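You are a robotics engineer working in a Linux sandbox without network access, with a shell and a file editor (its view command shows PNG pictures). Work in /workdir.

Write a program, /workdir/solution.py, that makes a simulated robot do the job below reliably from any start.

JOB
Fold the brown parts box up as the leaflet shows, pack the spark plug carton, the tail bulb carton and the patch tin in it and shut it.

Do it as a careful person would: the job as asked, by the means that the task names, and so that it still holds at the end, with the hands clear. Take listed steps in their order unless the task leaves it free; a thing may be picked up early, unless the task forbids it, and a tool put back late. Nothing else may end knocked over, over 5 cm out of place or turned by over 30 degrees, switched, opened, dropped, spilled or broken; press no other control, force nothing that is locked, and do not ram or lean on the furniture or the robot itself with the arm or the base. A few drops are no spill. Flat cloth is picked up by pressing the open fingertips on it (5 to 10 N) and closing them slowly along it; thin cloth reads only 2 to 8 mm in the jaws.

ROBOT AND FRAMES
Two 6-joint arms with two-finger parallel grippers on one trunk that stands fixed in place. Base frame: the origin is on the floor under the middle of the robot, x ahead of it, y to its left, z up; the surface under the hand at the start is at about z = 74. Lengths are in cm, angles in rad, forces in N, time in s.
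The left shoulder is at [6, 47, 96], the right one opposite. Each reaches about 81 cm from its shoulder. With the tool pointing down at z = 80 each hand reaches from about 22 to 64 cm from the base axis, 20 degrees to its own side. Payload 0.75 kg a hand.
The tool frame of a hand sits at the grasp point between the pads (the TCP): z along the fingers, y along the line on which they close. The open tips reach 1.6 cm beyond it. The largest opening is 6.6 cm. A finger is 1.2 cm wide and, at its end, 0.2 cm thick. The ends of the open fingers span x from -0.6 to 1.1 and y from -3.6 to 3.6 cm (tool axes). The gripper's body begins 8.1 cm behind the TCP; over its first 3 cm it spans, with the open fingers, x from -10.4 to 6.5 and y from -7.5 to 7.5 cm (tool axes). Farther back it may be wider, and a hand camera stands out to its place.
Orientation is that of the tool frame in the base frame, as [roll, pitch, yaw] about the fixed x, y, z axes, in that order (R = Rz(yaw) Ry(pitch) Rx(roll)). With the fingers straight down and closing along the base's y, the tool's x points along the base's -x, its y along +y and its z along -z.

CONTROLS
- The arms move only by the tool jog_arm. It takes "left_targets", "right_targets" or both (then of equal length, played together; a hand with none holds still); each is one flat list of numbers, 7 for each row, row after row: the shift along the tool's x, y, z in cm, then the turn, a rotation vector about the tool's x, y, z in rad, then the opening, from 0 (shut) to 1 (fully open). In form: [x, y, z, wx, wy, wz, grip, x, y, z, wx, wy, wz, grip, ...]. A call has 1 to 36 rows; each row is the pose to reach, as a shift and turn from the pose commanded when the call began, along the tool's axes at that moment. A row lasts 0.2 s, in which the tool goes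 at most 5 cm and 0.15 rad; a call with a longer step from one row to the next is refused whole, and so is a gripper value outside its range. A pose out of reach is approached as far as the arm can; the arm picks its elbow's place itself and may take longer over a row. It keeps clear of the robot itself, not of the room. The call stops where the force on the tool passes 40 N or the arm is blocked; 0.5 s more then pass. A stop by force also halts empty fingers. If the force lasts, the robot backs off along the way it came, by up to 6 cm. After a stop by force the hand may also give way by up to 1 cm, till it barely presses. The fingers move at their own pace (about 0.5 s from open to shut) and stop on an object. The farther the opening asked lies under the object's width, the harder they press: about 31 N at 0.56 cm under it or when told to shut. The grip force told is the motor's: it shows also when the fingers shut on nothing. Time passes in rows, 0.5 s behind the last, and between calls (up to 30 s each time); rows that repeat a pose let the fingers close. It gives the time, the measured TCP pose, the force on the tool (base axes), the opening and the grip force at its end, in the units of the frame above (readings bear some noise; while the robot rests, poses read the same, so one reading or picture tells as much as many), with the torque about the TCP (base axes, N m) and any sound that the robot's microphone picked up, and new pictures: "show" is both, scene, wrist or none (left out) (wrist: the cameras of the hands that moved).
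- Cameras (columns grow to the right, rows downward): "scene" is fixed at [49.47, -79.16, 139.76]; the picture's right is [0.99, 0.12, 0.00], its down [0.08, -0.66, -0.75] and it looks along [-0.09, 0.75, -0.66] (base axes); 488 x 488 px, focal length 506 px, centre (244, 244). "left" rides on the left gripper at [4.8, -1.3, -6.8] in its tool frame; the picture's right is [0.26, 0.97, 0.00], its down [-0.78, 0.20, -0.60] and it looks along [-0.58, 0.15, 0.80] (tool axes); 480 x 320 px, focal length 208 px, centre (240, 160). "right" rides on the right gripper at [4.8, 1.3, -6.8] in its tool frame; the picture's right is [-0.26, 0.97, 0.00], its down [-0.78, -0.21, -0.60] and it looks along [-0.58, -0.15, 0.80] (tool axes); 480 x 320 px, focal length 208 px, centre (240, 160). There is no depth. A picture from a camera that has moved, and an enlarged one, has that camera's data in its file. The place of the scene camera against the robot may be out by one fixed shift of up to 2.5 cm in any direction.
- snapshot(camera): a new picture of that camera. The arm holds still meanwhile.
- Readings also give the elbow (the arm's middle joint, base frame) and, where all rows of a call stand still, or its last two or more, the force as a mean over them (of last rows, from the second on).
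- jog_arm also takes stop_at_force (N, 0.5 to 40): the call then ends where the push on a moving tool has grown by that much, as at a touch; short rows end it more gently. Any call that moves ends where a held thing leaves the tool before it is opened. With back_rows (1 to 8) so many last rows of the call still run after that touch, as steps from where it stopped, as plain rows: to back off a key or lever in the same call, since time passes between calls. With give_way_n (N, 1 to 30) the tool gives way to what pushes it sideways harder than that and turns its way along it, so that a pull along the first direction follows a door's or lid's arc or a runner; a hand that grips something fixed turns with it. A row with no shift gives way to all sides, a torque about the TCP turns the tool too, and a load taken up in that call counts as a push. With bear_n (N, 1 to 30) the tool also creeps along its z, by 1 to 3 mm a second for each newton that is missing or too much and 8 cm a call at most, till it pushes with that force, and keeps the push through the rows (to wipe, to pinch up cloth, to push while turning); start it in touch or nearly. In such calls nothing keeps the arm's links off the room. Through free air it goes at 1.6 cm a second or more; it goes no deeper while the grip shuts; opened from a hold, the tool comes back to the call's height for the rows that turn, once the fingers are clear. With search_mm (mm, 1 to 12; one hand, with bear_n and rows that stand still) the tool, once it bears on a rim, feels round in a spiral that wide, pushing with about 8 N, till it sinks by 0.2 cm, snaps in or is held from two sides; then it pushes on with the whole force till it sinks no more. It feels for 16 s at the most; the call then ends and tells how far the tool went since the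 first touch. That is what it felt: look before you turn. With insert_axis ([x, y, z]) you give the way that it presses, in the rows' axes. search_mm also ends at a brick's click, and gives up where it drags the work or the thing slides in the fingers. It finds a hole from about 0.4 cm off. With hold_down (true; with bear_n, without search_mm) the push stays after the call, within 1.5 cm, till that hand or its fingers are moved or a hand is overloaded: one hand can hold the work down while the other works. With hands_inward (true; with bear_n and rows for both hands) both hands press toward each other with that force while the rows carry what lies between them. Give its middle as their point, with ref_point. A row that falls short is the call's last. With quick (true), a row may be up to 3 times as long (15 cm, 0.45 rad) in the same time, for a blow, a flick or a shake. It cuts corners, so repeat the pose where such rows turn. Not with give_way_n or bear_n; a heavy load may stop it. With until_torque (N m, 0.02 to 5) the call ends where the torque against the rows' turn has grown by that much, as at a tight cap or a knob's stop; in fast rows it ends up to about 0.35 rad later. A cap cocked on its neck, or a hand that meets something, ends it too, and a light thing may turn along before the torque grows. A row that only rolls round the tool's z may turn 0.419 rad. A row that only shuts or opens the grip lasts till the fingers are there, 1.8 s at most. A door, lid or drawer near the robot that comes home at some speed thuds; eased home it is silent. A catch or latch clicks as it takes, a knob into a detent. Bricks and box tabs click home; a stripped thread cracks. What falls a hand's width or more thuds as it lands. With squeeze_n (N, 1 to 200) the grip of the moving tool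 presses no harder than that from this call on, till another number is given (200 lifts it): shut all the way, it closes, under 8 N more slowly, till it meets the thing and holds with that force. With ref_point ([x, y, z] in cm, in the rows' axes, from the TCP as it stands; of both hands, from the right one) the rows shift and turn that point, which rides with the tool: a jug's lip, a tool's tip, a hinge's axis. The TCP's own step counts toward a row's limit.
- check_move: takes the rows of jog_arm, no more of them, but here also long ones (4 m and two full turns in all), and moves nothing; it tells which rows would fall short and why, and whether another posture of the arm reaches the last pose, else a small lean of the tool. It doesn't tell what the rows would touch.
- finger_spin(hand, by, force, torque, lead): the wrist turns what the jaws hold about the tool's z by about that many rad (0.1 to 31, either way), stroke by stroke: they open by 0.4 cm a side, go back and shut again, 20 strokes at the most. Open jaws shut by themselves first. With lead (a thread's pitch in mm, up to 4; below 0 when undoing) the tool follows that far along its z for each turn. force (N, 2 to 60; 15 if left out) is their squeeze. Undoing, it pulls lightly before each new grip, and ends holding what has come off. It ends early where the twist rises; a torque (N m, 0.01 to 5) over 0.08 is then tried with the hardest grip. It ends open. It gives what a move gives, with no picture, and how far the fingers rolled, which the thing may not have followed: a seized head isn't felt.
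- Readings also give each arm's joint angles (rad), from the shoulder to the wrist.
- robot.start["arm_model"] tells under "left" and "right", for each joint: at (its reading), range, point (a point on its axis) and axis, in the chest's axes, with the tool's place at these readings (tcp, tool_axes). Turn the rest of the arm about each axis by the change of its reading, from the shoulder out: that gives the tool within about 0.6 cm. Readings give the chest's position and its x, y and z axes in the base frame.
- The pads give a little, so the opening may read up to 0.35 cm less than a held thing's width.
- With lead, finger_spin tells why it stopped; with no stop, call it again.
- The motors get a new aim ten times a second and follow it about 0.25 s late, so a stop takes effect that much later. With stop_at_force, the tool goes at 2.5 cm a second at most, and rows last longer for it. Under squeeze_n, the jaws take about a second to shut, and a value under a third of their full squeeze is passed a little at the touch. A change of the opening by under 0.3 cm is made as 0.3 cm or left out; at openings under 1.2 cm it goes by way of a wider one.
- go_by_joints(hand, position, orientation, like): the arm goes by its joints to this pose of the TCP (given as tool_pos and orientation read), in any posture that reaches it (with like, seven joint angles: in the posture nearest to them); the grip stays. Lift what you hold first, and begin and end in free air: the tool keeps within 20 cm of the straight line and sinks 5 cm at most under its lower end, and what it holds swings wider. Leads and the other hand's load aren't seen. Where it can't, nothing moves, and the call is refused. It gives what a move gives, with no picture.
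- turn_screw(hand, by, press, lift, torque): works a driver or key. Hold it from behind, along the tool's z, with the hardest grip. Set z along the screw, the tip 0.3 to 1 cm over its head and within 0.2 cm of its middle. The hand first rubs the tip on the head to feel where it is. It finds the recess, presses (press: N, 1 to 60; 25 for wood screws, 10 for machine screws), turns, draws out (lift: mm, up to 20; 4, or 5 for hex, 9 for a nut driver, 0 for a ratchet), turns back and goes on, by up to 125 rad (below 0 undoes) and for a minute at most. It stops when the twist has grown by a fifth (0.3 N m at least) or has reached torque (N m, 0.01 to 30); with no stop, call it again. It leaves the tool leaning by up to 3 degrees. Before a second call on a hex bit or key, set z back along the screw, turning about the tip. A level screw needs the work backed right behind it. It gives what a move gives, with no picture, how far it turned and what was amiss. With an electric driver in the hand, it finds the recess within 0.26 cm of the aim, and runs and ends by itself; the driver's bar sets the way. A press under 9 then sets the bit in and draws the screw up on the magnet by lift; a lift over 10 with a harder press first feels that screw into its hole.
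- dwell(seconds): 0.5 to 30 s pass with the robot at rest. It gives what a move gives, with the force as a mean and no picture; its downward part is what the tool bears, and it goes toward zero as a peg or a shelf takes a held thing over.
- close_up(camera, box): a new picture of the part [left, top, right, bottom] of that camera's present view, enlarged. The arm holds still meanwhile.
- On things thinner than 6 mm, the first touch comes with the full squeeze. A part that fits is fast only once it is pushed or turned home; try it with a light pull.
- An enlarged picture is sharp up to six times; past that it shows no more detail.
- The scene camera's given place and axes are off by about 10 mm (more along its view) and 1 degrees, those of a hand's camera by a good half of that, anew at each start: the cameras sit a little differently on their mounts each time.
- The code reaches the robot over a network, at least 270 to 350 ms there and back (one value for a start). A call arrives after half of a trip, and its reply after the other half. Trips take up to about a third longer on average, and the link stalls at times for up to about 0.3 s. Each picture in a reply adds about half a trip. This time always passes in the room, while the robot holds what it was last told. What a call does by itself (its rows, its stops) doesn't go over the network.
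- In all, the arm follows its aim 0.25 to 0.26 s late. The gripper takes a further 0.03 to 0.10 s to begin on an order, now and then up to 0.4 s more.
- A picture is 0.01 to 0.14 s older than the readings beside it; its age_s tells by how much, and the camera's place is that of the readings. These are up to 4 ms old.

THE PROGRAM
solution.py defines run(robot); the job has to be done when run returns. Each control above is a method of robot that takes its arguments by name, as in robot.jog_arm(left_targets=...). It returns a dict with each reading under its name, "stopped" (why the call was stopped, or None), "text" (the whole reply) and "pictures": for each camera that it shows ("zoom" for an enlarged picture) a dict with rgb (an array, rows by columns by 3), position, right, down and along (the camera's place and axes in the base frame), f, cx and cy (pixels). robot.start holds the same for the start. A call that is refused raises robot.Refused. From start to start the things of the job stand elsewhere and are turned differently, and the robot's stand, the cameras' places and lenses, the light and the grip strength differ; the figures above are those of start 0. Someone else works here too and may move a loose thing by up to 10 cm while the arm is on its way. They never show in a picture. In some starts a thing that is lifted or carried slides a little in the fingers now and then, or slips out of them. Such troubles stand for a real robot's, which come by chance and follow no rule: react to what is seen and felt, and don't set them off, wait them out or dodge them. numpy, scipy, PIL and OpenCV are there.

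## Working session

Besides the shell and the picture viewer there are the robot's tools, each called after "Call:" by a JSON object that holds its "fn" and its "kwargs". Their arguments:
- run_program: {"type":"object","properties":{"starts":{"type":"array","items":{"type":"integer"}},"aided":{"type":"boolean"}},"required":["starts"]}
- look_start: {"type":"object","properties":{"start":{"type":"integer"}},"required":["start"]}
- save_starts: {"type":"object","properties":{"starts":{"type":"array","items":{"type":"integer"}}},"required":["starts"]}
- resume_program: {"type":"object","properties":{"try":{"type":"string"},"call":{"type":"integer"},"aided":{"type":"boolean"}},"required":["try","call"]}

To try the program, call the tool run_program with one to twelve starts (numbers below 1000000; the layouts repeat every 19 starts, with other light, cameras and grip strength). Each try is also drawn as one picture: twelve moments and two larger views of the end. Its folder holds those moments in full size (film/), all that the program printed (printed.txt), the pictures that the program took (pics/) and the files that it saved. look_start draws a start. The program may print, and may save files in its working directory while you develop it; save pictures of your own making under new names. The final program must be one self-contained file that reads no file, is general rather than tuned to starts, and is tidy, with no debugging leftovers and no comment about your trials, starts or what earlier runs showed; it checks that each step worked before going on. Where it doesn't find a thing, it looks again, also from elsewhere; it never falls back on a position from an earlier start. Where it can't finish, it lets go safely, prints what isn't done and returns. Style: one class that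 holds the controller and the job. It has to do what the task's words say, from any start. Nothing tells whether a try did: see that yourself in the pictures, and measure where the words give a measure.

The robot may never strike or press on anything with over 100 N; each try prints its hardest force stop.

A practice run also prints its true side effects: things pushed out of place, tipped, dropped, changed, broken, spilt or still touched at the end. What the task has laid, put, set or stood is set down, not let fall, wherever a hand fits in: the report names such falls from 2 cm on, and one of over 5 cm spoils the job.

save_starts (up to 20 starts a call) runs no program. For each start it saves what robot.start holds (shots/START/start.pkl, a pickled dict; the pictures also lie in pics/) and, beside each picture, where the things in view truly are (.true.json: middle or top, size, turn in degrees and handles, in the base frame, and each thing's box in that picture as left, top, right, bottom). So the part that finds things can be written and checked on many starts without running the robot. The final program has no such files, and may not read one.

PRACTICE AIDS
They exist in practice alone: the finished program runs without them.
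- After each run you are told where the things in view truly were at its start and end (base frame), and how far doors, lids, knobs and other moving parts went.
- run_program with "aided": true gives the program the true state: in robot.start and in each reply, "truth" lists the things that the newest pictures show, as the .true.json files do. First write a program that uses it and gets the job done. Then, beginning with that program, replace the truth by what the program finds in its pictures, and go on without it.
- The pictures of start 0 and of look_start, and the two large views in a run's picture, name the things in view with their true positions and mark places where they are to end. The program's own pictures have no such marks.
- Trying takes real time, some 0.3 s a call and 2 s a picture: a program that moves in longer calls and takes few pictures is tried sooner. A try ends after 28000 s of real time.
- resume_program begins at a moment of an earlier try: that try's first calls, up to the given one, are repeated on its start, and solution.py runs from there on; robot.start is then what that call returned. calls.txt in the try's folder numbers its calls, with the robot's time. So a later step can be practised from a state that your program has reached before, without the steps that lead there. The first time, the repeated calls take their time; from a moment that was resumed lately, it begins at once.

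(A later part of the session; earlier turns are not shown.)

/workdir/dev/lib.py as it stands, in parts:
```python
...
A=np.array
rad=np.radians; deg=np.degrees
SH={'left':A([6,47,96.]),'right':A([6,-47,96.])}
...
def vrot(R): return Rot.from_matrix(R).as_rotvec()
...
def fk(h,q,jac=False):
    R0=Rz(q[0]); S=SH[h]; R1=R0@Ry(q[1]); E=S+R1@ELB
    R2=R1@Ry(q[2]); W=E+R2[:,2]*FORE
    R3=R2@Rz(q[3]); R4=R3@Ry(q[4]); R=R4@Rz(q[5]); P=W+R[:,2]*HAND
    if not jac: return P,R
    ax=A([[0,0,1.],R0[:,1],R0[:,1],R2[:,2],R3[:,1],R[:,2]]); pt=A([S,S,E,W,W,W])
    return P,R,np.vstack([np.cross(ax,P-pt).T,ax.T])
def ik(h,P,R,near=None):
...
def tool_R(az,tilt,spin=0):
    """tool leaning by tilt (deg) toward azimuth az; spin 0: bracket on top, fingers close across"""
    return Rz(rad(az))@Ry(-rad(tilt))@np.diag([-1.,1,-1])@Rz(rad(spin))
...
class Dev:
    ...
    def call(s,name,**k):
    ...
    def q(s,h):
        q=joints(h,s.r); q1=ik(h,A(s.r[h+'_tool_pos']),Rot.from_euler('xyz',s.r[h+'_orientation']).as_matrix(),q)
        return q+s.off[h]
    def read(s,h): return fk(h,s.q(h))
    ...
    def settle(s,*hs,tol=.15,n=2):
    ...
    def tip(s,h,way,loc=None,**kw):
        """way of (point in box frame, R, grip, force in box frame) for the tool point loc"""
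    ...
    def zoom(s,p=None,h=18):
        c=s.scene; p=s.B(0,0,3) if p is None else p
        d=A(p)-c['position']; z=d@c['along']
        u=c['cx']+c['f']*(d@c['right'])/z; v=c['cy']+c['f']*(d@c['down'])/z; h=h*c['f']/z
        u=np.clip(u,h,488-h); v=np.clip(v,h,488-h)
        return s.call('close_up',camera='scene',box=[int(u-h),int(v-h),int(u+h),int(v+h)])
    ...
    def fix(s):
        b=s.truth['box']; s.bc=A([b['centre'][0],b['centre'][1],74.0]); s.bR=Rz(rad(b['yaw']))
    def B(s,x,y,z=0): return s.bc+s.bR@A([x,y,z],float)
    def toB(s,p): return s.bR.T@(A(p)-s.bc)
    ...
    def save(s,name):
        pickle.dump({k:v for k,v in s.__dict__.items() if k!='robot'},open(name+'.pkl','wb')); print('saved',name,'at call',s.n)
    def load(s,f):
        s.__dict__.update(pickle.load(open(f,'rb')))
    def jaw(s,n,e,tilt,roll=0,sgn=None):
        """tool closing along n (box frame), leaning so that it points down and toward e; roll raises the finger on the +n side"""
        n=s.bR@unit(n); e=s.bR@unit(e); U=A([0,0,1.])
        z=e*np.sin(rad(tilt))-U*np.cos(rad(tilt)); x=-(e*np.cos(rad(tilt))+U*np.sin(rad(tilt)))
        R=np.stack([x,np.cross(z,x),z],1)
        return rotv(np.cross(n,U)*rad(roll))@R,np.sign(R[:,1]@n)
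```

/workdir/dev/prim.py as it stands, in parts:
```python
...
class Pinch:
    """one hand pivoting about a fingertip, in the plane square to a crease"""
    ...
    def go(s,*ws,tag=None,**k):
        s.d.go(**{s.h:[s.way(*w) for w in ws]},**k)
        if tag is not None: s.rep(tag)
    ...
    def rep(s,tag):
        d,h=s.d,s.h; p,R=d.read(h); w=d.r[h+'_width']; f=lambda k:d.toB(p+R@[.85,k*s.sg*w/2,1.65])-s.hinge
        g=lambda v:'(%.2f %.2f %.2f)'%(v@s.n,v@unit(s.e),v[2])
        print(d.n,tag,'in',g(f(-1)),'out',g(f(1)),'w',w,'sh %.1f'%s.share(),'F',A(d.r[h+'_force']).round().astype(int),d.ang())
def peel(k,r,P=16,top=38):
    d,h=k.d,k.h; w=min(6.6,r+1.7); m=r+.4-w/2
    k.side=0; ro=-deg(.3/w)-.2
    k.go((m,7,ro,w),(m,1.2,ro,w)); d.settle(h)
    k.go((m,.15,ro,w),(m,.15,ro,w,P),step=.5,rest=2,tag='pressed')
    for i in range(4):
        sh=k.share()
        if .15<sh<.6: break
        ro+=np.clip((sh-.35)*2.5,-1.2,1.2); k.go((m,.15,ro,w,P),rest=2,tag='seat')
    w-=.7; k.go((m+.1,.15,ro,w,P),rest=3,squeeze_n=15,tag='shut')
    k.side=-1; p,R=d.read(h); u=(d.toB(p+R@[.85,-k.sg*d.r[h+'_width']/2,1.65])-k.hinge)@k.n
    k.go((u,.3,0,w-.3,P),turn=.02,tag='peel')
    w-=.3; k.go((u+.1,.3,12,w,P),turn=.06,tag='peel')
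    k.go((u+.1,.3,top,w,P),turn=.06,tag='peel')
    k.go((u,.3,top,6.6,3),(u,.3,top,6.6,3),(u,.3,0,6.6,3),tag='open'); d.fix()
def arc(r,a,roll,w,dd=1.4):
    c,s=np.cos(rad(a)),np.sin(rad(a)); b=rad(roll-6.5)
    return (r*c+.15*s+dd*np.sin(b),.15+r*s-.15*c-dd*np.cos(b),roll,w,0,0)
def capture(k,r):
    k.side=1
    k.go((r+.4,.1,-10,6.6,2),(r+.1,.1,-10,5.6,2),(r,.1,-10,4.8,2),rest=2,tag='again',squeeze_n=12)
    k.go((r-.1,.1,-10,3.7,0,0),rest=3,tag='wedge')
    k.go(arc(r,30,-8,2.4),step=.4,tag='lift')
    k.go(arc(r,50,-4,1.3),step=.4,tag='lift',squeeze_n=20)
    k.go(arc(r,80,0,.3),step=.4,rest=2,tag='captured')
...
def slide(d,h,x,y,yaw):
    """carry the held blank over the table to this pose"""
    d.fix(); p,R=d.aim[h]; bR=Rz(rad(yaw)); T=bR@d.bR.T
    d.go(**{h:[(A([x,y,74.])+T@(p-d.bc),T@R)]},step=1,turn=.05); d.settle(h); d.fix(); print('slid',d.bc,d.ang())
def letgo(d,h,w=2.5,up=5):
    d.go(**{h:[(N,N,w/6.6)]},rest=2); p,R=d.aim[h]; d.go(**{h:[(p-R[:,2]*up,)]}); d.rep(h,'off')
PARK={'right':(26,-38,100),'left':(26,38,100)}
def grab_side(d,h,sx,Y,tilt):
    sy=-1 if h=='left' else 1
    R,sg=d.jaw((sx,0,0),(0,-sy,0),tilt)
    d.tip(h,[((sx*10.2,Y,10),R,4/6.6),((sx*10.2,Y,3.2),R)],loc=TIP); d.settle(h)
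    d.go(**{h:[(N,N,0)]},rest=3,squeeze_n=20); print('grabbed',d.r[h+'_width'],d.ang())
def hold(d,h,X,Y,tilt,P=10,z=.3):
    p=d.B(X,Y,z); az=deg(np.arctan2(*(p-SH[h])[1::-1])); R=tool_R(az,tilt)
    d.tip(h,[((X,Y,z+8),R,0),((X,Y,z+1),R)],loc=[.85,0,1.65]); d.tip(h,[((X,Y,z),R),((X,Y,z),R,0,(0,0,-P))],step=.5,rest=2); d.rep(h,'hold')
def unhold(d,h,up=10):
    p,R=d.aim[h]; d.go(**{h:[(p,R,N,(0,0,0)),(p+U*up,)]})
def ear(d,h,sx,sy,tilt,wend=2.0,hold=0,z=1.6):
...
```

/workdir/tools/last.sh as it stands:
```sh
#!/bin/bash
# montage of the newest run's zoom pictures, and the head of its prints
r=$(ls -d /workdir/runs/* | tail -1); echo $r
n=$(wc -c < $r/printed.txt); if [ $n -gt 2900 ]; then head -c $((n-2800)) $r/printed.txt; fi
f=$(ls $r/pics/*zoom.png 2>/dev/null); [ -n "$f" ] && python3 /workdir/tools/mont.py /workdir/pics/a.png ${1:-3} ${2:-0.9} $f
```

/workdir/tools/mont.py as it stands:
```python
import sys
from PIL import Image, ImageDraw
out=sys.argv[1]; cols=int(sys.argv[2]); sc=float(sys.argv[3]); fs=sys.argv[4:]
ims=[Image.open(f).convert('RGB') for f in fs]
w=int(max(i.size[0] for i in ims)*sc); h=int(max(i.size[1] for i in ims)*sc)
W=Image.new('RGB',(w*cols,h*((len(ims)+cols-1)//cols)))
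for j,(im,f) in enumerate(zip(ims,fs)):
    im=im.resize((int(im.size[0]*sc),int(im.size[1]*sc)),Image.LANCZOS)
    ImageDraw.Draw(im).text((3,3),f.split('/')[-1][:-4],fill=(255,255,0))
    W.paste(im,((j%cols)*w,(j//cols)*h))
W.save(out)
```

Call:
{"fn": "resume_program", "kwargs": {"try": "043_start11", "call": 47, "aided": true}}

```text
start 11: the program ran to its end; ended at 244 s after 33 calls; force stops 0; side effects: none; picture: runs/044_start11/film.png
truly, at the start (base frame, cm): brown parts box middle [44.5, 6.3, 74.1], turned 180.0 degrees; spark plug carton middle [37.9, 43.3, 75.2], turned -113.0 degrees; brown parts box inside top [44.5, 6.1, 74.3], turned 180.0 degrees; tail bulb carton middle [64.9, 19.1, 75.3], turned 61.0 degrees; patch tin middle [54.6, -40.4, 75.0], turned -101.0 degrees; brown parts box right lid wing middle [33.2, -13.9, 74.1], turned to 0.0 degrees (shut 90.0, open 0.0); brown parts box right back ear middle [32.2, -3.8, 74.1], turned to 0.0 degrees (shut 90.0, open 0.0); brown parts box lid middle [44.3, -13.6, 74.1], turned to 0.0 degrees (shut 90.0, open 0.0); brown parts box right front ear middle [32.3, 16.6, 74.1], turned to -0.0 degrees (shut 90.0, open 0.0); brown parts box back wall middle [44.4, -3.9, 74.1], turned to -0.0 degrees (shut 90.0, open 0.0); brown parts box inner wall middle [44.6, 22.3, 74.1], turned to -0.0 degrees (shut 90.0, open 0.0); brown parts box lid flap middle [44.3, -22.9, 74.1], turned to 0.0 degrees (shut 90.0, open 0.0); brown parts box wall top middle [44.6, 19.4, 74.1], turned to -0.0 degrees (shut 90.0, open 0.0); brown parts box front wall middle [44.5, 16.5, 74.1], turned to -0.0 degrees (shut 90.0, open 0.0); brown parts box right side middle [32.3, 6.4, 74.1],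 turned to 0.0 degrees (shut 90.0, open 0.0); brown parts box left lid wing middle [55.5, -14.0, 74.1], turned to 0.0 degrees (shut 90.0, open 0.0)
truly, at the end (base frame, cm): brown parts box middle [58.7, -2.9, 74.2], turned 139.0 degrees; spark plug carton middle [37.9, 43.3, 75.2], turned -113.0 degrees; brown parts box inside top [58.6, -3.0, 74.3], turned 139.0 degrees; tail bulb carton middle [65.3, 19.5, 75.3], turned 61.0 degrees; patch tin middle [54.6, -40.4, 75.0], turned -101.0 degrees; brown parts box left back ear middle [59.7, -17.2, 76.6], turned to -0.9 degrees (shut 90.0, open 0.0); brown parts box back wall middle [52.0, -10.6, 74.2], turned to -0.0 degrees (shut 90.0, open 0.0); brown parts box left side middle [66.3, -9.5, 76.7], turned to 79.5 degrees (shut 90.0, open 0.0); brown parts box right back ear middle [44.4, -4.0, 76.7], turned to 1.4 degrees (shut 90.0, open 0.0); brown parts box lid middle [45.6, -17.9, 74.4], turned to 1.8 degrees (shut 90.0, open 0.0); brown parts box right side middle [51.1, 3.7, 76.7], turned to 80.4 degrees (shut 90.0, open 0.0); brown parts box left lid wing middle [53.8, -25.5, 74.4], turned to 0.4 degrees (shut 90.0, open 0.0); brown parts box front wall middle [65.4, 4.9, 74.2], turned to -0.0 degrees (shut 90.0, open 0.0); brown parts box left front ear middle [73.1, -1.8, 76.7], turned to -0.8 degrees (shut 90.0, open 0.0); brown parts box right front ear middle [57.8, 11.4, 76.7], turned to 1.1 degrees (shut 90.0, open 0.0); brown parts box right lid wing middle [37.0, -10.8, 74.4], turned to 0.1 degrees (shut 90.0, open 0.0)
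truly, parts that move: brown parts box right lid wing turns from 90 (shut) to 0 (open) degrees: 0 at the start, 0 to 0.1 on the way, 0.1 at the end; brown parts box right back ear turns from 90 (shut) to 0 (open) degrees: 0 at the start, -1.2 to 1.5 on the way, 1.4 at the end; brown parts box lid turns from 90 (shut) to 0 (open) degrees: 0 at the start, -0.1 to 17.2 on the way, 1.8 at the end; brown parts box right front ear turns from 90 (shut) to 0 (open) degrees: -0 at the start, -1 to 11.4 on the way, 1.1 at the end; brown parts box back wall turns from 90 (shut) to 0 (open) degrees: -0 at the start, -1.2 to 1.7 on the way, -0 at the end; brown parts box inner wall turns from 90 (shut) to 0 (open) degrees: -0 at the start, -0 to 1.2 on the way, 1.1 at the end; brown parts box lid flap turns from 90 (shut) to 0 (open) degrees: 0 at the start, 0 to 0.1 on the way, 0.1 at the end; brown parts box wall top turns from 90 (shut) to 0 (open) degrees: -0 at the start, -0 to 1 on the way, 0.3 at the end
.12] F [-1  2  0] Rs=80 Ls=80 Rfe=-1 Lfe=-1 Rbe=-1 Lbe=-1 box(0.0,0.0,0.2) y-180 t0
55 hold r [ 0.19 18.17  0.06] err [ 0.18  0.16 -0.24] F [-3 -3 11] Rs=80 Rfe=-1 Rbe=-1 Lbe=-1 box(0.0,0.1,0.2) y-180 t0
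57 90 l [ 9.09 -8.09  1.45] err [ 0.15 -0.76 -0.15] F [  6 -11   4] Rs=115 Rfe=6 Rbe=-1 Lbe=-1 fw=-2 top=1 box(-2.1,0.9,0.2) y175 t0
58 140 l [ 8.12 -7.23  1.36] err [-1.48 -2.63 -0.24] F [  7 -22  12] Rs=118 Rfe=5 Rbe=-1 Lbe=-1 fw=-2 top=1 box(-2.4,1.5,0.2) y175 t0
59 sq w1.94 l [ 7.34 -6.7   1.36] err [-1.56 -2.34 -0.24] F [  4 -21  11] Rs=117 Rfe=5 Rbe=-1 Lbe=-1 fw=-2 top=1 box(-2.3,2.0,0.2) y176 t0
60 up l [ 8.33 -5.07  7.73] err [-0.78 -0.75 -0.27] F [-2 -1 -4] Rs=113 Rfe=11 Rbe=-1 Lbe=-1 fw=-4 top=1 bw=2 lid=17 box(-2.7,2.9,4.1) y176 t19
62 90 l [-9.79 -8.87  1.48] err [-0.9  -1.55 -0.12] F [ 2 -6  2] Rs=104 Rfe=11 Rbe=-1 Lbe=-1 fw=-1 bw=-1 lid=1 box(-13.6,4.5,0.2) y138 t0
63 140 l [-10.69  -6.22   1.43] err [-1.15 -1.66 -0.16] F [ 4 -8  3] Rs=113 Rfe=1 Rbe=-1 Lbe=-1 bw=-1 box(-14.5,5.7,0.2) y135 t0
64 sq w2.18 l [-8.87 -4.3   1.57] err [-0.02  0.01 -0.03] F [-3  1 -1] Rs=101 Rfe=1 Rbe=-1 Lbe=-1 bw=-1 box(-14.5,5.7,0.2) y135 t0
65 up l [-8.92 -4.16  8.04] err [0.17 0.15 0.04] F [ 0  0 -2] Rs=80 Rfe=1 Rbe=-1 Lbe=-1 bw=-1 lid=1 box(-14.8,6.0,0.2) y134 t0
69 hold l [  0.23 -15.21   0.12] err [ 0.21 -0.2  -0.18] F [-4  3  8] Rs=80 Ls=80 Rfe=1 Rbe=-1 Lbe=-1 bw=-1 lid=1 box(-14.8,5.9,0.2) y134 t0
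71 90 r [9.11 7.41 1.47] err [ 0.2   0.1  -0.13] F [-2  4  1] Rs=82 Ls=80 Rfe=1 Rbe=2 Lbe=-1 lid=2 box(-4.6,-1.9,0.2) y140 t0
72 140 r [9.38 4.57 1.41] err [-0.16  0.03 -0.19] F [-1  5  0] Rs=80 Ls=80 Rfe=1 Rbe=2 Lbe=-1 in=1 lid=2 box(-4.8,-2.1,0.2) y139 t0
73 sq w2.01 r [8.86 4.21 1.57] err [ 0.01 -0.09 -0.03] F [-1  4  1] Rs=80 Ls=80 Rfe=1 Rbe=2 Lbe=-1 in=1 lid=2 box(-4.8,-2.1,0.2) y139 t0
74 up r [9.   4.34 7.96] err [-0.1   0.04 -0.04] F [ 0 -1 -2] Rs=80 Ls=80 Rfe=1 Rbe=1 Lbe=-1 in=1 lid=2 box(-5.0,-2.1,0.2) y139 t0
76 90 r [-9.02  7.42  1.32] err [-0.12  0.11 -0.28] F [-1  3  1] Rs=80 Ls=80 Rfe=1 Rbe=1 Lbe=-1 lid=2 box(-5.0,-2.1,0.2) y139 t0
77 140 r [-9.52  4.64  1.44] err [ 0.02  0.09 -0.16] F [1 4 1] Rs=80 Ls=80 Rfe=1 Lfe=-1 Rbe=1 Lbe=-1 lid=2 box(-5.0,-2.1,0.2) y139 t0
78 sq w2.18 r [-8.9   4.37  1.41] err [-0.05  0.06 -0.18] F [0 3 1] Rs=80 Ls=80 Lfe=-1 Rbe=1 Lbe=-1 lid=2 box(-5.0,-2.1,0.2) y139 t0
79 up r [-8.95  4.24  7.97] err [ 0.15 -0.07 -0.03] F [ 0  0 -1] Rs=80 Ls=80 Rfe=1 Lfe=-1 Rbe=1 Lbe=-1 lid=2 box(-5.0,-2.1,0.2) y139 t0
saved ears at call 80
```

```bash
cd /workdir; python3 - <<'E'
s=open('dev/prim.py').read()
s=s[:s.index('def ear')]
s+='''def ear(d,h,sx,sy,top=155,hold=0,z=3.0,rr=3.6):
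    u=lambda a:A([-sx*np.sin(rad(a)),sy*np.cos(rad(a)),0])
    def tool(a,sg): x=d.bR@u(a)*sg; return np.stack([x,np.cross(-U,x),-U],1)
    out=d.B(sx*9,sy*7)-SH[h]; sg=-np.sign(d.bR@u(80)@out)
    def way(a,w=0,dx=0,zz=z): return (A([sx*(9.75+dx),sy*7.3,zz])+rr*u(a),tool(a,sg),w/6.6)
    d.tip(h,[way(0,3.5,.4,9),way(0,3.5,.4)],loc=TIP,turn=.14); d.settle(h)
    d.tip(h,[way(0,0,.4)],rest=2,squeeze_n=12); d.rep(h,'grip w%.2f'%d.r[h+'_width'])
    d.tip(h,[way(a,zz=z+.2*np.sin(rad(a))) for a in range(0,91,15)],turn=.14); d.rep(h,'90')
    d.tip(h,[way(a,zz=z+.2*np.sin(rad(a))) for a in np.linspace(105,top,4)],turn=.14,rest=2); d.rep(h,'top w%.2f'%d.r[h+'_width'])
    if hold: d.call('dwell',seconds=hold)
    d.tip(h,[way(a,zz=z+.2) for a in np.linspace(top-15,95,4)],turn=.14); d.rep(h,'back')
    d.tip(h,[way(95,3),way(95,3),way(95,3,0,9)]); d.rep(h,'up')
'''
open('dev/prim.py','w').write(s)
E
cat > dev/e14.py <<'E'
def run(robot):
    d=Dev(robot); d.load('/workdir/runs/043_start11/sides.pkl'); d.fix()
    grab_side(d,'left',1,-2,15); slide(d,'left',37,0,180); letgo(d,'left'); d.fix()
    hold(d,'right',0,20,20); d.fix()
    ear(d,'left',1,-1); d.fix(); ear(d,'left',-1,-1,hold=15); d.zoom(); d.fix()
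    unhold(d,'right'); hold(d,'left',0,-15,25); d.fix()
    ear(d,'right',1,1,top=160); d.fix(); ear(d,'right',-1,1,top=160,hold=5); d.zoom()
    d.save('ears')
E
cat dev/lib.py dev/prim.py dev/e14.py > solution.py
```

```text
(no output)
```

Call:
{"fn": "resume_program", "kwargs": {"try": "043_start11", "call": 47, "aided": true}}

```text
start 11: the program crashed; ended at 185 s after 9 calls; force stops 0; side effects: kit box lid is still touched; picture: runs/045_start11/film.png
truly, at the start (base frame, cm): brown parts box middle [44.5, 6.3, 74.1], turned 180.0 degrees; spark plug carton middle [37.9, 43.3, 75.2], turned -113.0 degrees; brown parts box inside top [44.5, 6.1, 74.3], turned 180.0 degrees; tail bulb carton middle [64.9, 19.1, 75.3], turned 61.0 degrees; patch tin middle [54.6, -40.4, 75.0], turned -101.0 degrees; brown parts box right lid wing middle [33.2, -13.9, 74.1], turned to 0.0 degrees (shut 90.0, open 0.0); brown parts box right back ear middle [32.2, -3.8, 74.1], turned to 0.0 degrees (shut 90.0, open 0.0); brown parts box lid middle [44.3, -13.6, 74.1], turned to 0.0 degrees (shut 90.0, open 0.0); brown parts box right front ear middle [32.3, 16.6, 74.1], turned to -0.0 degrees (shut 90.0, open 0.0); brown parts box back wall middle [44.4, -3.9, 74.1], turned to -0.0 degrees (shut 90.0, open 0.0); brown parts box inner wall middle [44.6, 22.3, 74.1], turned to -0.0 degrees (shut 90.0, open 0.0); brown parts box lid flap middle [44.3, -22.9, 74.1], turned to 0.0 degrees (shut 90.0, open 0.0); brown parts box wall top middle [44.6, 19.4, 74.1], turned to -0.0 degrees (shut 90.0, open 0.0); brown parts box front wall middle [44.5, 16.5, 74.1], turned to -0.0 degrees (shut 90.0, open 0.0); brown parts box right side middle [32.3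, 6.4, 74.1], turned to 0.0 degrees (shut 90.0, open 0.0); brown parts box left lid wing middle [55.5, -14.0, 74.1], turned to 0.0 degrees (shut 90.0, open 0.0)
truly, at the end (base frame, cm): brown parts box middle [37.1, 0.0, 74.2], turned -180.0 degrees; spark plug carton middle [37.9, 43.3, 75.2], turned -113.0 degrees; brown parts box inside top [37.1, -0.2, 74.3], turned -180.0 degrees; tail bulb carton middle [64.9, 19.1, 75.3], turned 61.0 degrees; patch tin middle [54.6, -40.4, 75.0], turned -101.0 degrees; brown parts box lid middle [37.2, -19.9, 74.1], turned to 0.0 degrees (shut 90.0, open 0.0); brown parts box right side middle [27.0, 0.0, 76.7], turned to 80.3 degrees (shut 90.0, open 0.0); brown parts box lid flap middle [37.2, -29.2, 74.1], turned to 0.0 degrees (shut 90.0, open 0.0); brown parts box right front ear middle [26.9, 10.2, 76.7], turned to -1.0 degrees (shut 90.0, open 0.0); brown parts box back wall middle [37.1, -10.2, 74.2], turned to -0.0 degrees (shut 90.0, open 0.0); brown parts box right lid wing middle [26.0, -20.3, 74.1], turned to 0.0 degrees (shut 90.0, open 0.0); brown parts box left lid wing middle [48.3, -20.2, 74.2], turned to 0.4 degrees (shut 90.0, open 0.0); brown parts box right back ear middle [27.0, -10.2, 76.7], turned to -1.0 degrees (shut 90.0, open 0.0); brown parts box left back ear middle [47.3, -10.1, 76.7], turned to -0.9 degrees (shut 90.0, open 0.0); brown parts box front wall middle [37.0, 10.2, 74.2], turned to 0.4 degrees (shut 90.0, open 0.0); brown parts box wall top middle [37.0, 13.1, 74.2], turned to 0.0 degrees (shut 90.0, open 0.0)
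truly, parts that move: brown parts box right lid wing turns from 90 (shut) to 0 (open) degrees: 0 at the start, 0 to 0 on the way, 0 at the end; brown parts box right back ear turns from 90 (shut) to 0 (open) degrees: 0 at the start, -1 to 0 on the way, -1 at the end; brown parts box lid turns from 90 (shut) to 0 (open) degrees: 0 at the start, 0 to 0 on the way, 0 at the end; brown parts box right front ear turns from 90 (shut) to 0 (open) degrees: -0 at the start, -1 to -0 on the way, -1 at the end; brown parts box back wall turns from 90 (shut) to 0 (open) degrees: -0 at the start, -0.2 to 0.3 on the way, -0 at the end; brown parts box inner wall turns from 90 (shut) to 0 (open) degrees: -0 at the start, -0 to -0 on the way, -0 at the end; brown parts box lid flap turns from 90 (shut) to 0 (open) degrees: 0 at the start, 0 to 0 on the way, 0 at the end; brown parts box wall top turns from 90 (shut) to 0 (open) degrees: -0 at the start, -0 to -0 on the way, 0 at the end
grabbed 0.2 Rs=90 Ls=80 Rfe=-1 Lfe=-1 Rbe=-1 Lbe=-1 fw=1 box(0.7,0.0,0.2) y176 t0
slid [37.1  0.  74. ] Rs=89 Ls=80 Rfe=-1 Lfe=-1 Rbe=-1 Lbe=-1 box(0.0,0.0,0.2) y-180 t1
54 off l [ 9.67 -3.06  8.05] err [0.07 0.28 0.02] F [-1  3 -1] Rs=80 Ls=80 Rfe=-1 Lfe=-1 Rbe=-1 Lbe=-1 box(0.0,0.0,0.2) y-180 t0
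WARN right [ 0.71  0.43  2.12  0.    0.24 -0.  ]
WARN right [ 0.71  0.46  2.12  0.    0.21 -0.  ]
56 hold r [ 0.27 20.27  0.12] err [ 0.25  0.26 -0.18] F [-1 -1 13] Rs=80 Rfe=-1 Rbe=-1 Lbe=-1 box(0.0,0.0,0.2) y-180 t0
Traceback (most recent call last):
  File "solution.py", line 294, in run
    ear(d,'left',1,-1); d.fix(); ear(d,'left',-1,-1,hold=15); d.zoom(); d.fix()
    ~~~^^^^^^^^^^^^^^^
  File "solution.py", line 283, in ear
    d.tip(h,[way(0,3.5,.4,9),way(0,3.5,.4)],loc=TIP,turn=.14); d.settle(h)
    ~~~~~^^^^^^^^^^^^^^^^^^^^^^^^^^^^^^^^^^^^^^^^^^^^^^^^^^^^
  File "solution.py", line 148, in tip
    return s.go(**{h:out},**kw)
           ~~~~^^^^^^^^^^^^^^^^
  File "solution.py", line 128, in go
    return s.send({h:s.rows(h,w,step,turn) for h,w in (('left',left),('right',right)) if w},**kw)
                     ~~~~~~^^^^^^^^^^^^^^^
  File "solution.py", line 100, in rows
    if q1 is None or (q1<QLO).any() or (q1>QHI).any(): raise RuntimeError(f'UNREACH {h} {pp} {q1}')
                                                       ^^^^^^^^^^^^^^^^^^^^^^^^^^^^^^^^^^^^^^^^^^^^
RuntimeError: UNREACH left [27.07  9.55 84.45] [-1.02  0.44  1.71 -0.1   1.02  3.07]
```

```bash
cd /workdir; cat >> dev/lib.py <<'E'
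    def travel(s,h,w,loc=None,**kw):
        """by the joints to this way point (box frame)"""
        p,R,g,_=s.tip(h,[w],loc=loc,dry=True)[0]; q0=ik(h,*s.aim[h],s.q(h)); q1=ik(h,p,R,A([0,0,1,0,.5,0.]))
        if q1 is None: raise RuntimeError(f'UNREACH {h} {p}')
        qs=[fk(h,q0+(q1-q0)*t) for t in np.linspace(0,1,41)]
        n=int(max(sum(np.linalg.norm(b[0]-a[0]) for a,b in zip(qs,qs[1:]))/2.3,sum(np.linalg.norm(vrot(a[1].T@b[1])) for a,b in zip(qs,qs[1:]))/.12))+1
        ws=[]
        for t in np.linspace(0,1,n+1)[1:]:
            P,Q=fk(h,q0+(q1-q0)*t); P[2]=max(P[2],s.aim[h][0][2]*(1-t)+p[2]*t); ws.append((P,Q,g))
        return s.go(**{h:ws},turn=.14,**kw)
E
python3 - <<'E'
s=open('/workdir/dev/prim.py').read()
s=s.replace("d.tip(h,[way(0,3.5,.4,9),way(0,3.5,.4)],loc=TIP,turn=.14); d.settle(h)","d.travel(h,way(0,3.5,.4,8),loc=TIP); d.tip(h,[way(0,3.5,.4)]); d.settle(h)")
s=s.replace("d.tip(h,[((X,Y,z+8),R,0),((X,Y,z+1),R)],loc=[.85,0,1.65]);","d.travel(h,((X,Y,z+8),R,0),loc=[.85,0,1.65]); d.tip(h,[((X,Y,z+1),R)]);")
open('/workdir/dev/prim.py','w').write(s)
E
sed -i "s/hold(d,'right',0,20,20)/hold(d,'right',0,20,8)/; s/hold(d,'left',0,-15,25)/hold(d,'left',0,-15,15)/" dev/e14.py
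cat dev/lib.py dev/prim.py dev/e14.py > solution.py
```

```text
(no output)
```

Call:
{"fn": "resume_program", "kwargs": {"try": "043_start11", "call": 47, "aided": true}}

```text
start 11: the program ran to its end; ended at 308 s after 48 calls; force stops 0; side effects: kit box inner is still touched; picture: runs/046_start11/film.png
truly, at the start (base frame, cm): brown parts box middle [44.5, 6.3, 74.1], turned 180.0 degrees; spark plug carton middle [37.9, 43.3, 75.2], turned -113.0 degrees; brown parts box inside top [44.5, 6.1, 74.3], turned 180.0 degrees; tail bulb carton middle [64.9, 19.1, 75.3], turned 61.0 degrees; patch tin middle [54.6, -40.4, 75.0], turned -101.0 degrees; brown parts box right lid wing middle [33.2, -13.9, 74.1], turned to 0.0 degrees (shut 90.0, open 0.0); brown parts box right back ear middle [32.2, -3.8, 74.1], turned to 0.0 degrees (shut 90.0, open 0.0); brown parts box lid middle [44.3, -13.6, 74.1], turned to 0.0 degrees (shut 90.0, open 0.0); brown parts box right front ear middle [32.3, 16.6, 74.1], turned to -0.0 degrees (shut 90.0, open 0.0); brown parts box back wall middle [44.4, -3.9, 74.1], turned to -0.0 degrees (shut 90.0, open 0.0); brown parts box inner wall middle [44.6, 22.3, 74.1], turned to -0.0 degrees (shut 90.0, open 0.0); brown parts box lid flap middle [44.3, -22.9, 74.1], turned to 0.0 degrees (shut 90.0, open 0.0); brown parts box wall top middle [44.6, 19.4, 74.1], turned to -0.0 degrees (shut 90.0, open 0.0); brown parts box front wall middle [44.5, 16.5, 74.1], turned to -0.0 degrees (shut 90.0, open 0.0); brown parts box right side middle [32.3, 6.4, 74.1], turned to 0.0 degrees (shut 90.0, open 0.0); brown parts box left lid wing middle [55.5, -14.0, 74.1], turned to 0.0 degrees (shut 90.0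, open 0.0)
truly, at the end (base frame, cm): brown parts box middle [36.4, 0.4, 74.2], turned -179.0 degrees; spark plug carton middle [37.9, 43.3, 75.2], turned -113.0 degrees; brown parts box inside top [36.4, 0.2, 74.4], turned -179.0 degrees; tail bulb carton middle [64.9, 19.1, 75.3], turned 61.0 degrees; patch tin middle [54.6, -40.4, 75.0], turned -101.0 degrees; brown parts box inner wall middle [36.2, 16.3, 74.1], turned to 0.5 degrees (shut 90.0, open 0.0); brown parts box wall top middle [36.2, 13.5, 74.2], turned to 0.5 degrees (shut 90.0, open 0.0); brown parts box front wall middle [36.3, 10.6, 74.2], turned to -1.2 degrees (shut 90.0, open 0.0); brown parts box left back ear middle [43.8, -6.8, 77.2], turned to 89.7 degrees (shut 90.0, open 0.0); brown parts box right front ear middle [29.1, 8.0, 77.2], turned to 81.4 degrees (shut 90.0, open 0.0); brown parts box left front ear middle [43.5, 7.8, 77.2], turned to 89.9 degrees (shut 90.0, open 0.0); brown parts box left side middle [46.5, 0.5, 76.7], turned to 80.7 degrees (shut 90.0, open 0.0); brown parts box back wall middle [36.6, -9.8, 74.2], turned to -0.1 degrees (shut 90.0, open 0.0); brown parts box right back ear middle [29.3, -7.4, 77.2], turned to 83.5 degrees (shut 90.0, open 0.0); brown parts box left lid wing middle [47.9, -19.7, 74.2], turned to 0.4 degrees (shut 90.0, open 0.0); brown parts box right side middle [26.4, 0.2, 76.7], turned to 80.8 degrees (shut 90.0, open 0.0)
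truly, parts that move: brown parts box right lid wing turns from 90 (shut) to 0 (open) degrees: 0 at the start, 0 to 0 on the way, 0 at the end; brown parts box right back ear turns from 90 (shut) to 0 (open) degrees: 0 at the start, -1 to 157.8 on the way, 83.5 at the end; brown parts box lid turns from 90 (shut) to 0 (open) degrees: 0 at the start, -0.1 to 3 on the way, -0.1 at the end; brown parts box right front ear turns from 90 (shut) to 0 (open) degrees: -0 at the start, -1 to 154.5 on the way, 81.4 at the end; brown parts box back wall turns from 90 (shut) to 0 (open) degrees: -0 at the start, -2.9 to 0.5 on the way, -0.1 at the end; brown parts box inner wall turns from 90 (shut) to 0 (open) degrees: -0 at the start, -0 to 2 on the way, 0.5 at the end; brown parts box lid flap turns from 90 (shut) to 0 (open) degrees: 0 at the start, 0 to 0 on the way, 0 at the end; brown parts box wall top turns from 90 (shut) to 0 (open) degrees: -0 at the start, -0.1 to 1.1 on the way, 0.5 at the end
=87 Rfe=154 Rbe=-1 Lbe=-1 bw=-3 lid=3 box(0.2,-0.2,0.4) y-179 t0
62 back l [ 6.03 -6.91  3.3 ] err [-0.12  0.07  0.1 ] F [-3  3 -3] Rs=89 Rfe=95 Rbe=-1 bw=-2 lid=2 box(0.3,-0.2,0.4) y-179 t1
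63 up l [ 6.15 -6.9   9.09] err [-0.02  0.09  0.09] F [-1  0 -2] Rs=81 Rfe=82 Rbe=-1 Lbe=-1 bw=-1 lid=1 box(0.3,-0.2,0.2) y-179 t0
66 grip w0.20 l [-10.07 -11.06   2.76] err [ 0.08 -0.15 -0.24] F [ 1 -1  2] Ls=88 Lbe=-1 bw=-1 lid=1 box(-0.1,0.1,0.2) y-179 t0
67 90 l [-6.03 -7.32  3.08] err [ 0.11 -0.01 -0.12] F [ 2 -2  0] Ls=90 Rfe=82 Lfe=89 bw=-1 lid=2 box(-0.1,0.0,0.4) y-179 t1
68 top w0.24 l [-8.06 -4.08  2.92] err [ 0.16 -0.02 -0.16] F [ 4 -6  1] Ls=88 Lfe=150 Rbe=-1 Lbe=-1 box(0.0,0.0,0.2) y-179 t0
70 back l [-6.12 -6.95  3.22] err [0.03 0.05 0.02] F [-3  4 -2] Ls=88 Rfe=82 Lfe=95 bw=-1 lid=2 box(0.0,0.0,0.4) y-179 t1
71 up l [-6.01 -6.85  9.16] err [0.15 0.13 0.16] F [ 0  0 -3] Ls=80 Lfe=90 Rbe=-1 Lbe=-1 bw=-1 box(0.0,0.0,0.2) y-179 t0
76 hold l [  0.12 -15.07   0.34] err [ 0.11 -0.06  0.04] F [-2  2 11] Rfe=81 Lfe=90 Lbe=-1 bw=-1 box(0.0,0.0,0.2) y-179 t0
81 grip w0.20 r [ 9.89 10.72  3.22] err [-0.26 -0.17  0.22] F [-1 -1 -1] Rs=88 Ls=80 Rfe=81 Lfe=90 Rbe=-1 box(0.1,-0.0,0.2) y-179 t0
82 90 r [5.79 7.23 3.44] err [-0.36 -0.06  0.24] F [-1 -1  0] Rs=89 Rfe=81 Lfe=90 Rbe=88 Lbe=-1 fw=-1 top=1 in=1 bw=-1 box(0.1,-0.0,0.4) y-179 t1
83 top w0.24 r [8.35 3.42 3.4 ] err [-0.16 -0.47  0.34] F [ 0 -2 -1] Rs=87 Ls=80 Rfe=81 Lfe=90 Rbe=158 fw=-3 top=1 in=2 box(0.0,0.0,0.4) y-179 t0
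84 back r [5.86 6.8  3.52] err [-0.29 -0.17  0.32] F [-2 -3 -3] Rs=88 Rfe=81 Lfe=90 Rbe=94 Lbe=-1 fw=-2 top=1 in=2 bw=-1 box(0.1,0.1,0.4) y-179 t0
85 up r [5.76 6.97 9.25] err [-0.4  -0.01  0.26] F [-2  0 -2] Rs=81 Ls=80 Rfe=81 Lfe=90 Rbe=84 fw=-1 box(0.1,0.1,0.2) y-179 t0
89 grip w0.24 r [-10.05  10.95   2.66] err [ 0.1   0.05 -0.34] F [-1 -1  0] Ls=88 Rfe=81 Lfe=90 Rbe=84 fw=-1 box(-0.2,-0.1,0.2) y-179 t0
90 90 r [-6.35  7.42  3.31] err [-0.19  0.12  0.11] F [2 2 0] Ls=90 Rfe=81 Lfe=90 Rbe=84 Lbe=89 fw=-1 top=1 in=1 bw=-1 box(-0.1,-0.1,0.6) y-179 t1
91 top w0.37 r [-8.61  4.29  2.87] err [-0.1   0.35 -0.19] F [5 7 1] Rs=81 Ls=84 Rfe=81 Lfe=90 Rbe=84 Lbe=152 box(-0.2,-0.1,0.2) y-179 t0
93 back r [-6.41  7.11  3.29] err [-0.24  0.13  0.09] F [-5 -6 -4] Ls=88 Rfe=81 Lfe=90 Rbe=84 Lbe=94 fw=-2 top=1 in=2 bw=-1 box(-0.0,-0.1,0.5) y-179 t1
94 up r [-6.45  7.01  9.14] err [-0.28  0.03  0.14] F [ 0 -1 -1] Rs=81 Ls=81 Rfe=81 Lfe=90 Rbe=84 Lbe=90 fw=-1 box(-0.0,-0.1,0.2) y-179 t0
saved ears at call 95
```

```bash
cd /workdir; python3 - <<'E'
s=open('/workdir/dev/prim.py').read()
a=s.index('def hold'); b=s.index('def unhold')
s=s[:a]+'''def hold(d,h,X,Y,tilt,P=10,z=.3,R=None,loc=(.85,0,1.65)):
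    p=d.B(X,Y,z); az=deg(np.arctan2(*(p-SH[h])[1::-1])); R=tool_R(az,tilt) if R is None else R
    d.travel(h,((X,Y,z+8),R,0),loc=loc); d.tip(h,[((X,Y,z+1),R)]); d.tip(h,[((X,Y,z),R),((X,Y,z),R,0,(0,0,-P))],step=.5,rest=2); d.rep(h,'hold')
def park(d,h):
    d.travel(h,(d.toB(A(PARK[h])-U*1.65),tool_R(0,0),1),loc=TIP)
'''+s[b:]
s=s.replace("k.go((m,7,ro,w),(m,1.2,ro,w)); d.settle(h)","p,R,g,_=k.way(m,8,ro,w); d.travel(h,(d.toB(p+R@d.loc[h]),R,g)); k.go((m,1.2,ro,w)); d.settle(h)")
open('/workdir/dev/prim.py','w').write(s)
E
cat > dev/e15.py <<'E'
def run(robot):
    d=Dev(robot); d.load('/workdir/runs/046_start11/ears.pkl'); d.fix()
    park(d,'right'); unhold(d,'left',8); d.fix()
    k=Pinch(d,'left',(-.2,-13.3,0),(0,-1,0),(-1,0,0),8); r=5.05
    peel(k,r,top=27); capture(k,r); d.zoom(); d.fix()
    R,_=d.jaw((0,1,0),(-1,0,0),5,-30)
    hold(d,'right',0,2,0,P=12,R=R,loc=TIP); d.zoom()
    p,R=d.aim['left']
    for ph in (30,60,88):
        ws=[]
        for a in (ph-20,ph-10,ph):
            k.hinge=A([-.2,-7.65-5.5*np.cos(rad(a)),5.5*np.sin(rad(a))]); ro=15*a/90; ws.append(k.way(*arc(r,83+ro,ro,.3)))
        d.go(left=ws,step=1); k.rep('raise')
    d.zoom(); d.save('raised')
    letgo(d,'left',4,4); d.zoom(); d.save('free')
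E
cat dev/lib.py dev/prim.py dev/e15.py > solution.py
```

```text
(no output)
```

Call:
{"fn": "resume_program", "kwargs": {"try": "046_start11", "call": 95, "aided": true}}

```text
start 11: the program ran to its end; ended at 371 s after 33 calls; force stops 0; side effects: kit box is still touched; picture: runs/047_start11/film.png
truly, at the start (base frame, cm): brown parts box middle [44.5, 6.3, 74.1], turned 180.0 degrees; spark plug carton middle [37.9, 43.3, 75.2], turned -113.0 degrees; brown parts box inside top [44.5, 6.1, 74.3], turned 180.0 degrees; tail bulb carton middle [64.9, 19.1, 75.3], turned 61.0 degrees; patch tin middle [54.6, -40.4, 75.0], turned -101.0 degrees; brown parts box right lid wing middle [33.2, -13.9, 74.1], turned to 0.0 degrees (shut 90.0, open 0.0); brown parts box right back ear middle [32.2, -3.8, 74.1], turned to 0.0 degrees (shut 90.0, open 0.0); brown parts box lid middle [44.3, -13.6, 74.1], turned to 0.0 degrees (shut 90.0, open 0.0); brown parts box right front ear middle [32.3, 16.6, 74.1], turned to -0.0 degrees (shut 90.0, open 0.0); brown parts box back wall middle [44.4, -3.9, 74.1], turned to -0.0 degrees (shut 90.0, open 0.0); brown parts box inner wall middle [44.6, 22.3, 74.1], turned to -0.0 degrees (shut 90.0, open 0.0); brown parts box lid flap middle [44.3, -22.9, 74.1], turned to 0.0 degrees (shut 90.0, open 0.0); brown parts box wall top middle [44.6, 19.4, 74.1], turned to -0.0 degrees (shut 90.0, open 0.0); brown parts box front wall middle [44.5, 16.5, 74.1], turned to -0.0 degrees (shut 90.0, open 0.0); brown parts box right side middle [32.3, 6.4, 74.1], turned to 0.0 degrees (shut 90.0, open 0.0); brown parts box left lid wing middle [55.5, -14.0, 74.1], turned to 0.0 degrees (shut 90.0, open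 0.0)
truly, at the end (base frame, cm): brown parts box middle [36.5, -0.6, 74.1], turned -179.0 degrees; brown parts box inside top [36.5, -0.8, 74.3], turned -179.0 degrees; tail bulb carton middle [64.9, 19.1, 75.3], turned 61.0 degrees; patch tin middle [54.6, -40.4, 75.0], turned -101.0 degrees; brown parts box back wall middle [36.6, -10.9, 74.1], turned to 0.0 degrees (shut 90.0, open 0.0); brown parts box right back ear middle [29.3, -8.4, 77.1], turned to 83.4 degrees (shut 90.0, open 0.0); brown parts box left back ear middle [43.8, -7.9, 77.1], turned to 89.6 degrees (shut 90.0, open 0.0); brown parts box right side middle [26.4, -0.8, 76.7], turned to 80.7 degrees (shut 90.0, open 0.0); brown parts box left side middle [46.5, -0.5, 76.7], turned to 80.7 degrees (shut 90.0, open 0.0); brown parts box left front ear middle [43.5, 6.8, 77.1], turned to 89.7 degrees (shut 90.0, open 0.0); brown parts box right front ear middle [29.1, 7.0, 77.1], turned to 81.2 degrees (shut 90.0, open 0.0); brown parts box front wall middle [36.3, 9.6, 74.2], turned to 0.0 degrees (shut 90.0, open 0.0); brown parts box wall top middle [36.3, 12.5, 74.2], turned to 3.9 degrees (shut 90.0, open 0.0); brown parts box lid middle [36.7, -20.6, 74.1], turned to -0.0 degrees (shut 90.0, open 0.0); brown parts box inner wall middle [36.2, 15.3, 74.3], turned to -0.8 degrees (shut 90.0, open 0.0); brown parts box right lid wing middle [25.6, -21.0, 74.2], turned to 0.0 degrees (shut 90.0, open 0.0)
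truly, parts that move: brown parts box right lid wing turns from 90 (shut) to 0 (open) degrees: 0 at the start, 0 to 0 on the way, 0 at the end; brown parts box right back ear turns from 90 (shut) to 0 (open) degrees: 0 at the start, -1 to 157.8 on the way, 83.4 at the end; brown parts box lid turns from 90 (shut) to 0 (open) degrees: 0 at the start, -0.1 to 3 on the way, -0 at the end; brown parts box right front ear turns from 90 (shut) to 0 (open) degrees: -0 at the start, -1 to 154.5 on the way, 81.2 at the end; brown parts box back wall turns from 90 (shut) to 0 (open) degrees: -0 at the start, -2.9 to 0.5 on the way, 0 at the end; brown parts box inner wall turns from 90 (shut) to 0 (open) degrees: -0 at the start, -1.4 to 14.7 on the way, -0.8 at the end; brown parts box lid flap turns from 90 (shut) to 0 (open) degrees: 0 at the start, 0 to 0.2 on the way, 0.2 at the end; brown parts box wall top turns from 90 (shut) to 0 (open) degrees: -0 at the start, -0.1 to 19.3 on the way, 3.9 at the end
 0.32) out (5.62 -0.17 0.06) w 6.56 sh 0.6 F [ 1 -2 20] Rs=81 Ls=81 Rfe=81 Lfe=90 Rbe=84 Lbe=90 box(0.0,0.0,0.2) y-179 t0
107 shut in (-0.71 -0.15 0.31) out (5.38 -0.18 0.07) w 6.09 sh 0.3 F [ 2 -2 18] Rs=81 Ls=81 Rfe=81 Lfe=90 Rbe=84 Lbe=90 box(-0.0,-0.2,0.2) y-179 t0
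108 peel in (-0.68 -0.18 0.36) out (5.24 -0.21 0.38) w 5.92 sh -0.1 F [-2  0 18] Rs=81 Ls=81 Rfe=81 Lfe=90 Rbe=84 Lbe=90 top=2 in=2 box(-0.0,-0.2,0.2) y-179 t0
109 peel in (-0.72 -0.23 0.37) out (5.01 -0.24 1.57) w 5.85 sh -0.1 F [-2  2 18] Rs=81 Ls=81 Rfe=81 Lfe=90 Rbe=84 Lbe=90 top=9 in=8 box(-0.0,-0.2,0.2) y-179 t0
110 peel in (-0.65 -0.27 0.30) out (4.49 -0.26 2.88) w 5.75 sh 0.1 F [-7  7 24] Rs=81 Ls=81 Rfe=81 Lfe=90 Rbe=84 Lbe=90 top=19 in=15 box(-0.0,-0.2,0.2) y-179 t0
111 open in (-0.80 -0.06 0.40) out (5.80 -0.04 0.41) w 6.6 sh 0.4 F [ 2 -3  2] Rs=81 Ls=81 Rfe=81 Lfe=90 Rbe=84 Lbe=90 top=3 in=-1 box(-0.1,-0.1,0.2) y-179 t0
112 again in (0.37 0.03 1.02) out (5.22 0.02 0.15) w 4.93 sh 0.7 F [ 0 -1 -1] Rs=81 Ls=81 Rfe=81 Lfe=90 Rbe=84 Lbe=90 top=3 in=-1 box(-0.0,-0.1,0.2) y-179 t0
113 wedge in (1.58 0.06 0.76) out (4.66 0.06 0.21) w 3.13 sh 0.8 F [ 2 -1 -1] Rs=81 Ls=81 Rfe=81 Lfe=90 Rbe=83 Lbe=90 top=3 in=-1 box(0.0,0.4,0.2) y-179 t0
114 lift in (2.94 0.02 1.18) out (3.42 0.02 1.12) w 0.48 sh 0.0 F [ 1  0 -2] Rs=81 Ls=81 Rfe=81 Lfe=90 Rbe=83 Lbe=90 top=4 in=-1 box(0.0,1.1,0.2) y-179 t0
115 lift in (2.68 0.00 2.47) out (2.68 0.00 2.47) w 0.0 sh 0.2 F [ 0  0 -1] Rs=81 Ls=81 Rfe=81 Lfe=90 Rbe=83 Lbe=90 top=4 in=-1 box(0.0,1.1,0.2) y-179 t0
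116 captured in (0.92 0.06 3.58) out (0.92 0.06 3.58) w 0.0 sh -0.4 F [-1  3  0] Rs=81 Ls=81 Rfe=81 Lfe=90 Rbe=83 Lbe=90 top=4 in=-1 box(0.0,1.1,0.2) y-179 t0
120 hold r [0.23 2.05 0.2 ] err [ 0.21  0.06 -0.1 ] F [-2 -2 12] Rs=81 Ls=81 Rfe=81 Lfe=90 Rbe=83 Lbe=90 top=4 in=-1 box(0.0,0.0,0.1) y-179 t0
122 raise in (0.33 0.14 3.73) out (0.33 0.14 3.73) w 0.0 sh -0.2 F [-2  3  1] Rs=81 Ls=81 Rfe=81 Lfe=90 Rbe=83 Lbe=90 top=4 in=-1 box(0.0,0.0,0.1) y-179 t0
123 raise in (0.04 -0.01 3.60) out (0.04 -0.01 3.60) w 0.0 sh -0.4 F [-2  3  0] Rs=81 Ls=81 Rfe=81 Lfe=90 Rbe=83 Lbe=90 top=4 in=-1 box(0.0,0.0,0.1) y-179 t0
124 raise in (-0.31 0.11 3.64) out (-0.31 0.11 3.64) w 0.0 sh -0.2 F [-2  4  1] Rs=81 Ls=81 Rfe=81 Lfe=90 Rbe=83 Lbe=90 top=4 in=-1 box(0.0,0.0,0.1) y-179 t0
saved raised at call 125
127 off l [ 0.13 -6.7  13.09] err [-0.23 -0.19 -0.03] F [-1  0 -1] Rs=81 Ls=81 Rfe=81 Lfe=90 Rbe=83 Lbe=90 top=4 in=-1 box(0.0,0.0,0.1) y-179 t0
saved free at call 128
```

```bash
cd /workdir; tools/last.sh 4 0.7
```

```text
/workdir/runs/047_start11
102 pressed in (-0.90 -0.16 0.32) out (5.63 -0.09 0.04) w 6.53 sh 1.0 F [ 2 -2 23] Rs=81 Ls=81 Rfe=81 Lfe=90 Rbe=84 Lbe=90 fw=-1 box(0.0,0.0,0.2) y-179 t0
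103 seat in (-0.94 -0.15 0.34) out (5.62 -0.16 0.13) w 6.56 sh -0.1 F [-1  2 19] Rs=81 Ls=81 Rfe=81 Lfe=90 Rbe=84 Lbe=90 box(0.0,0.0,0.2) y-179 t0
104 seat in (-0.9
```

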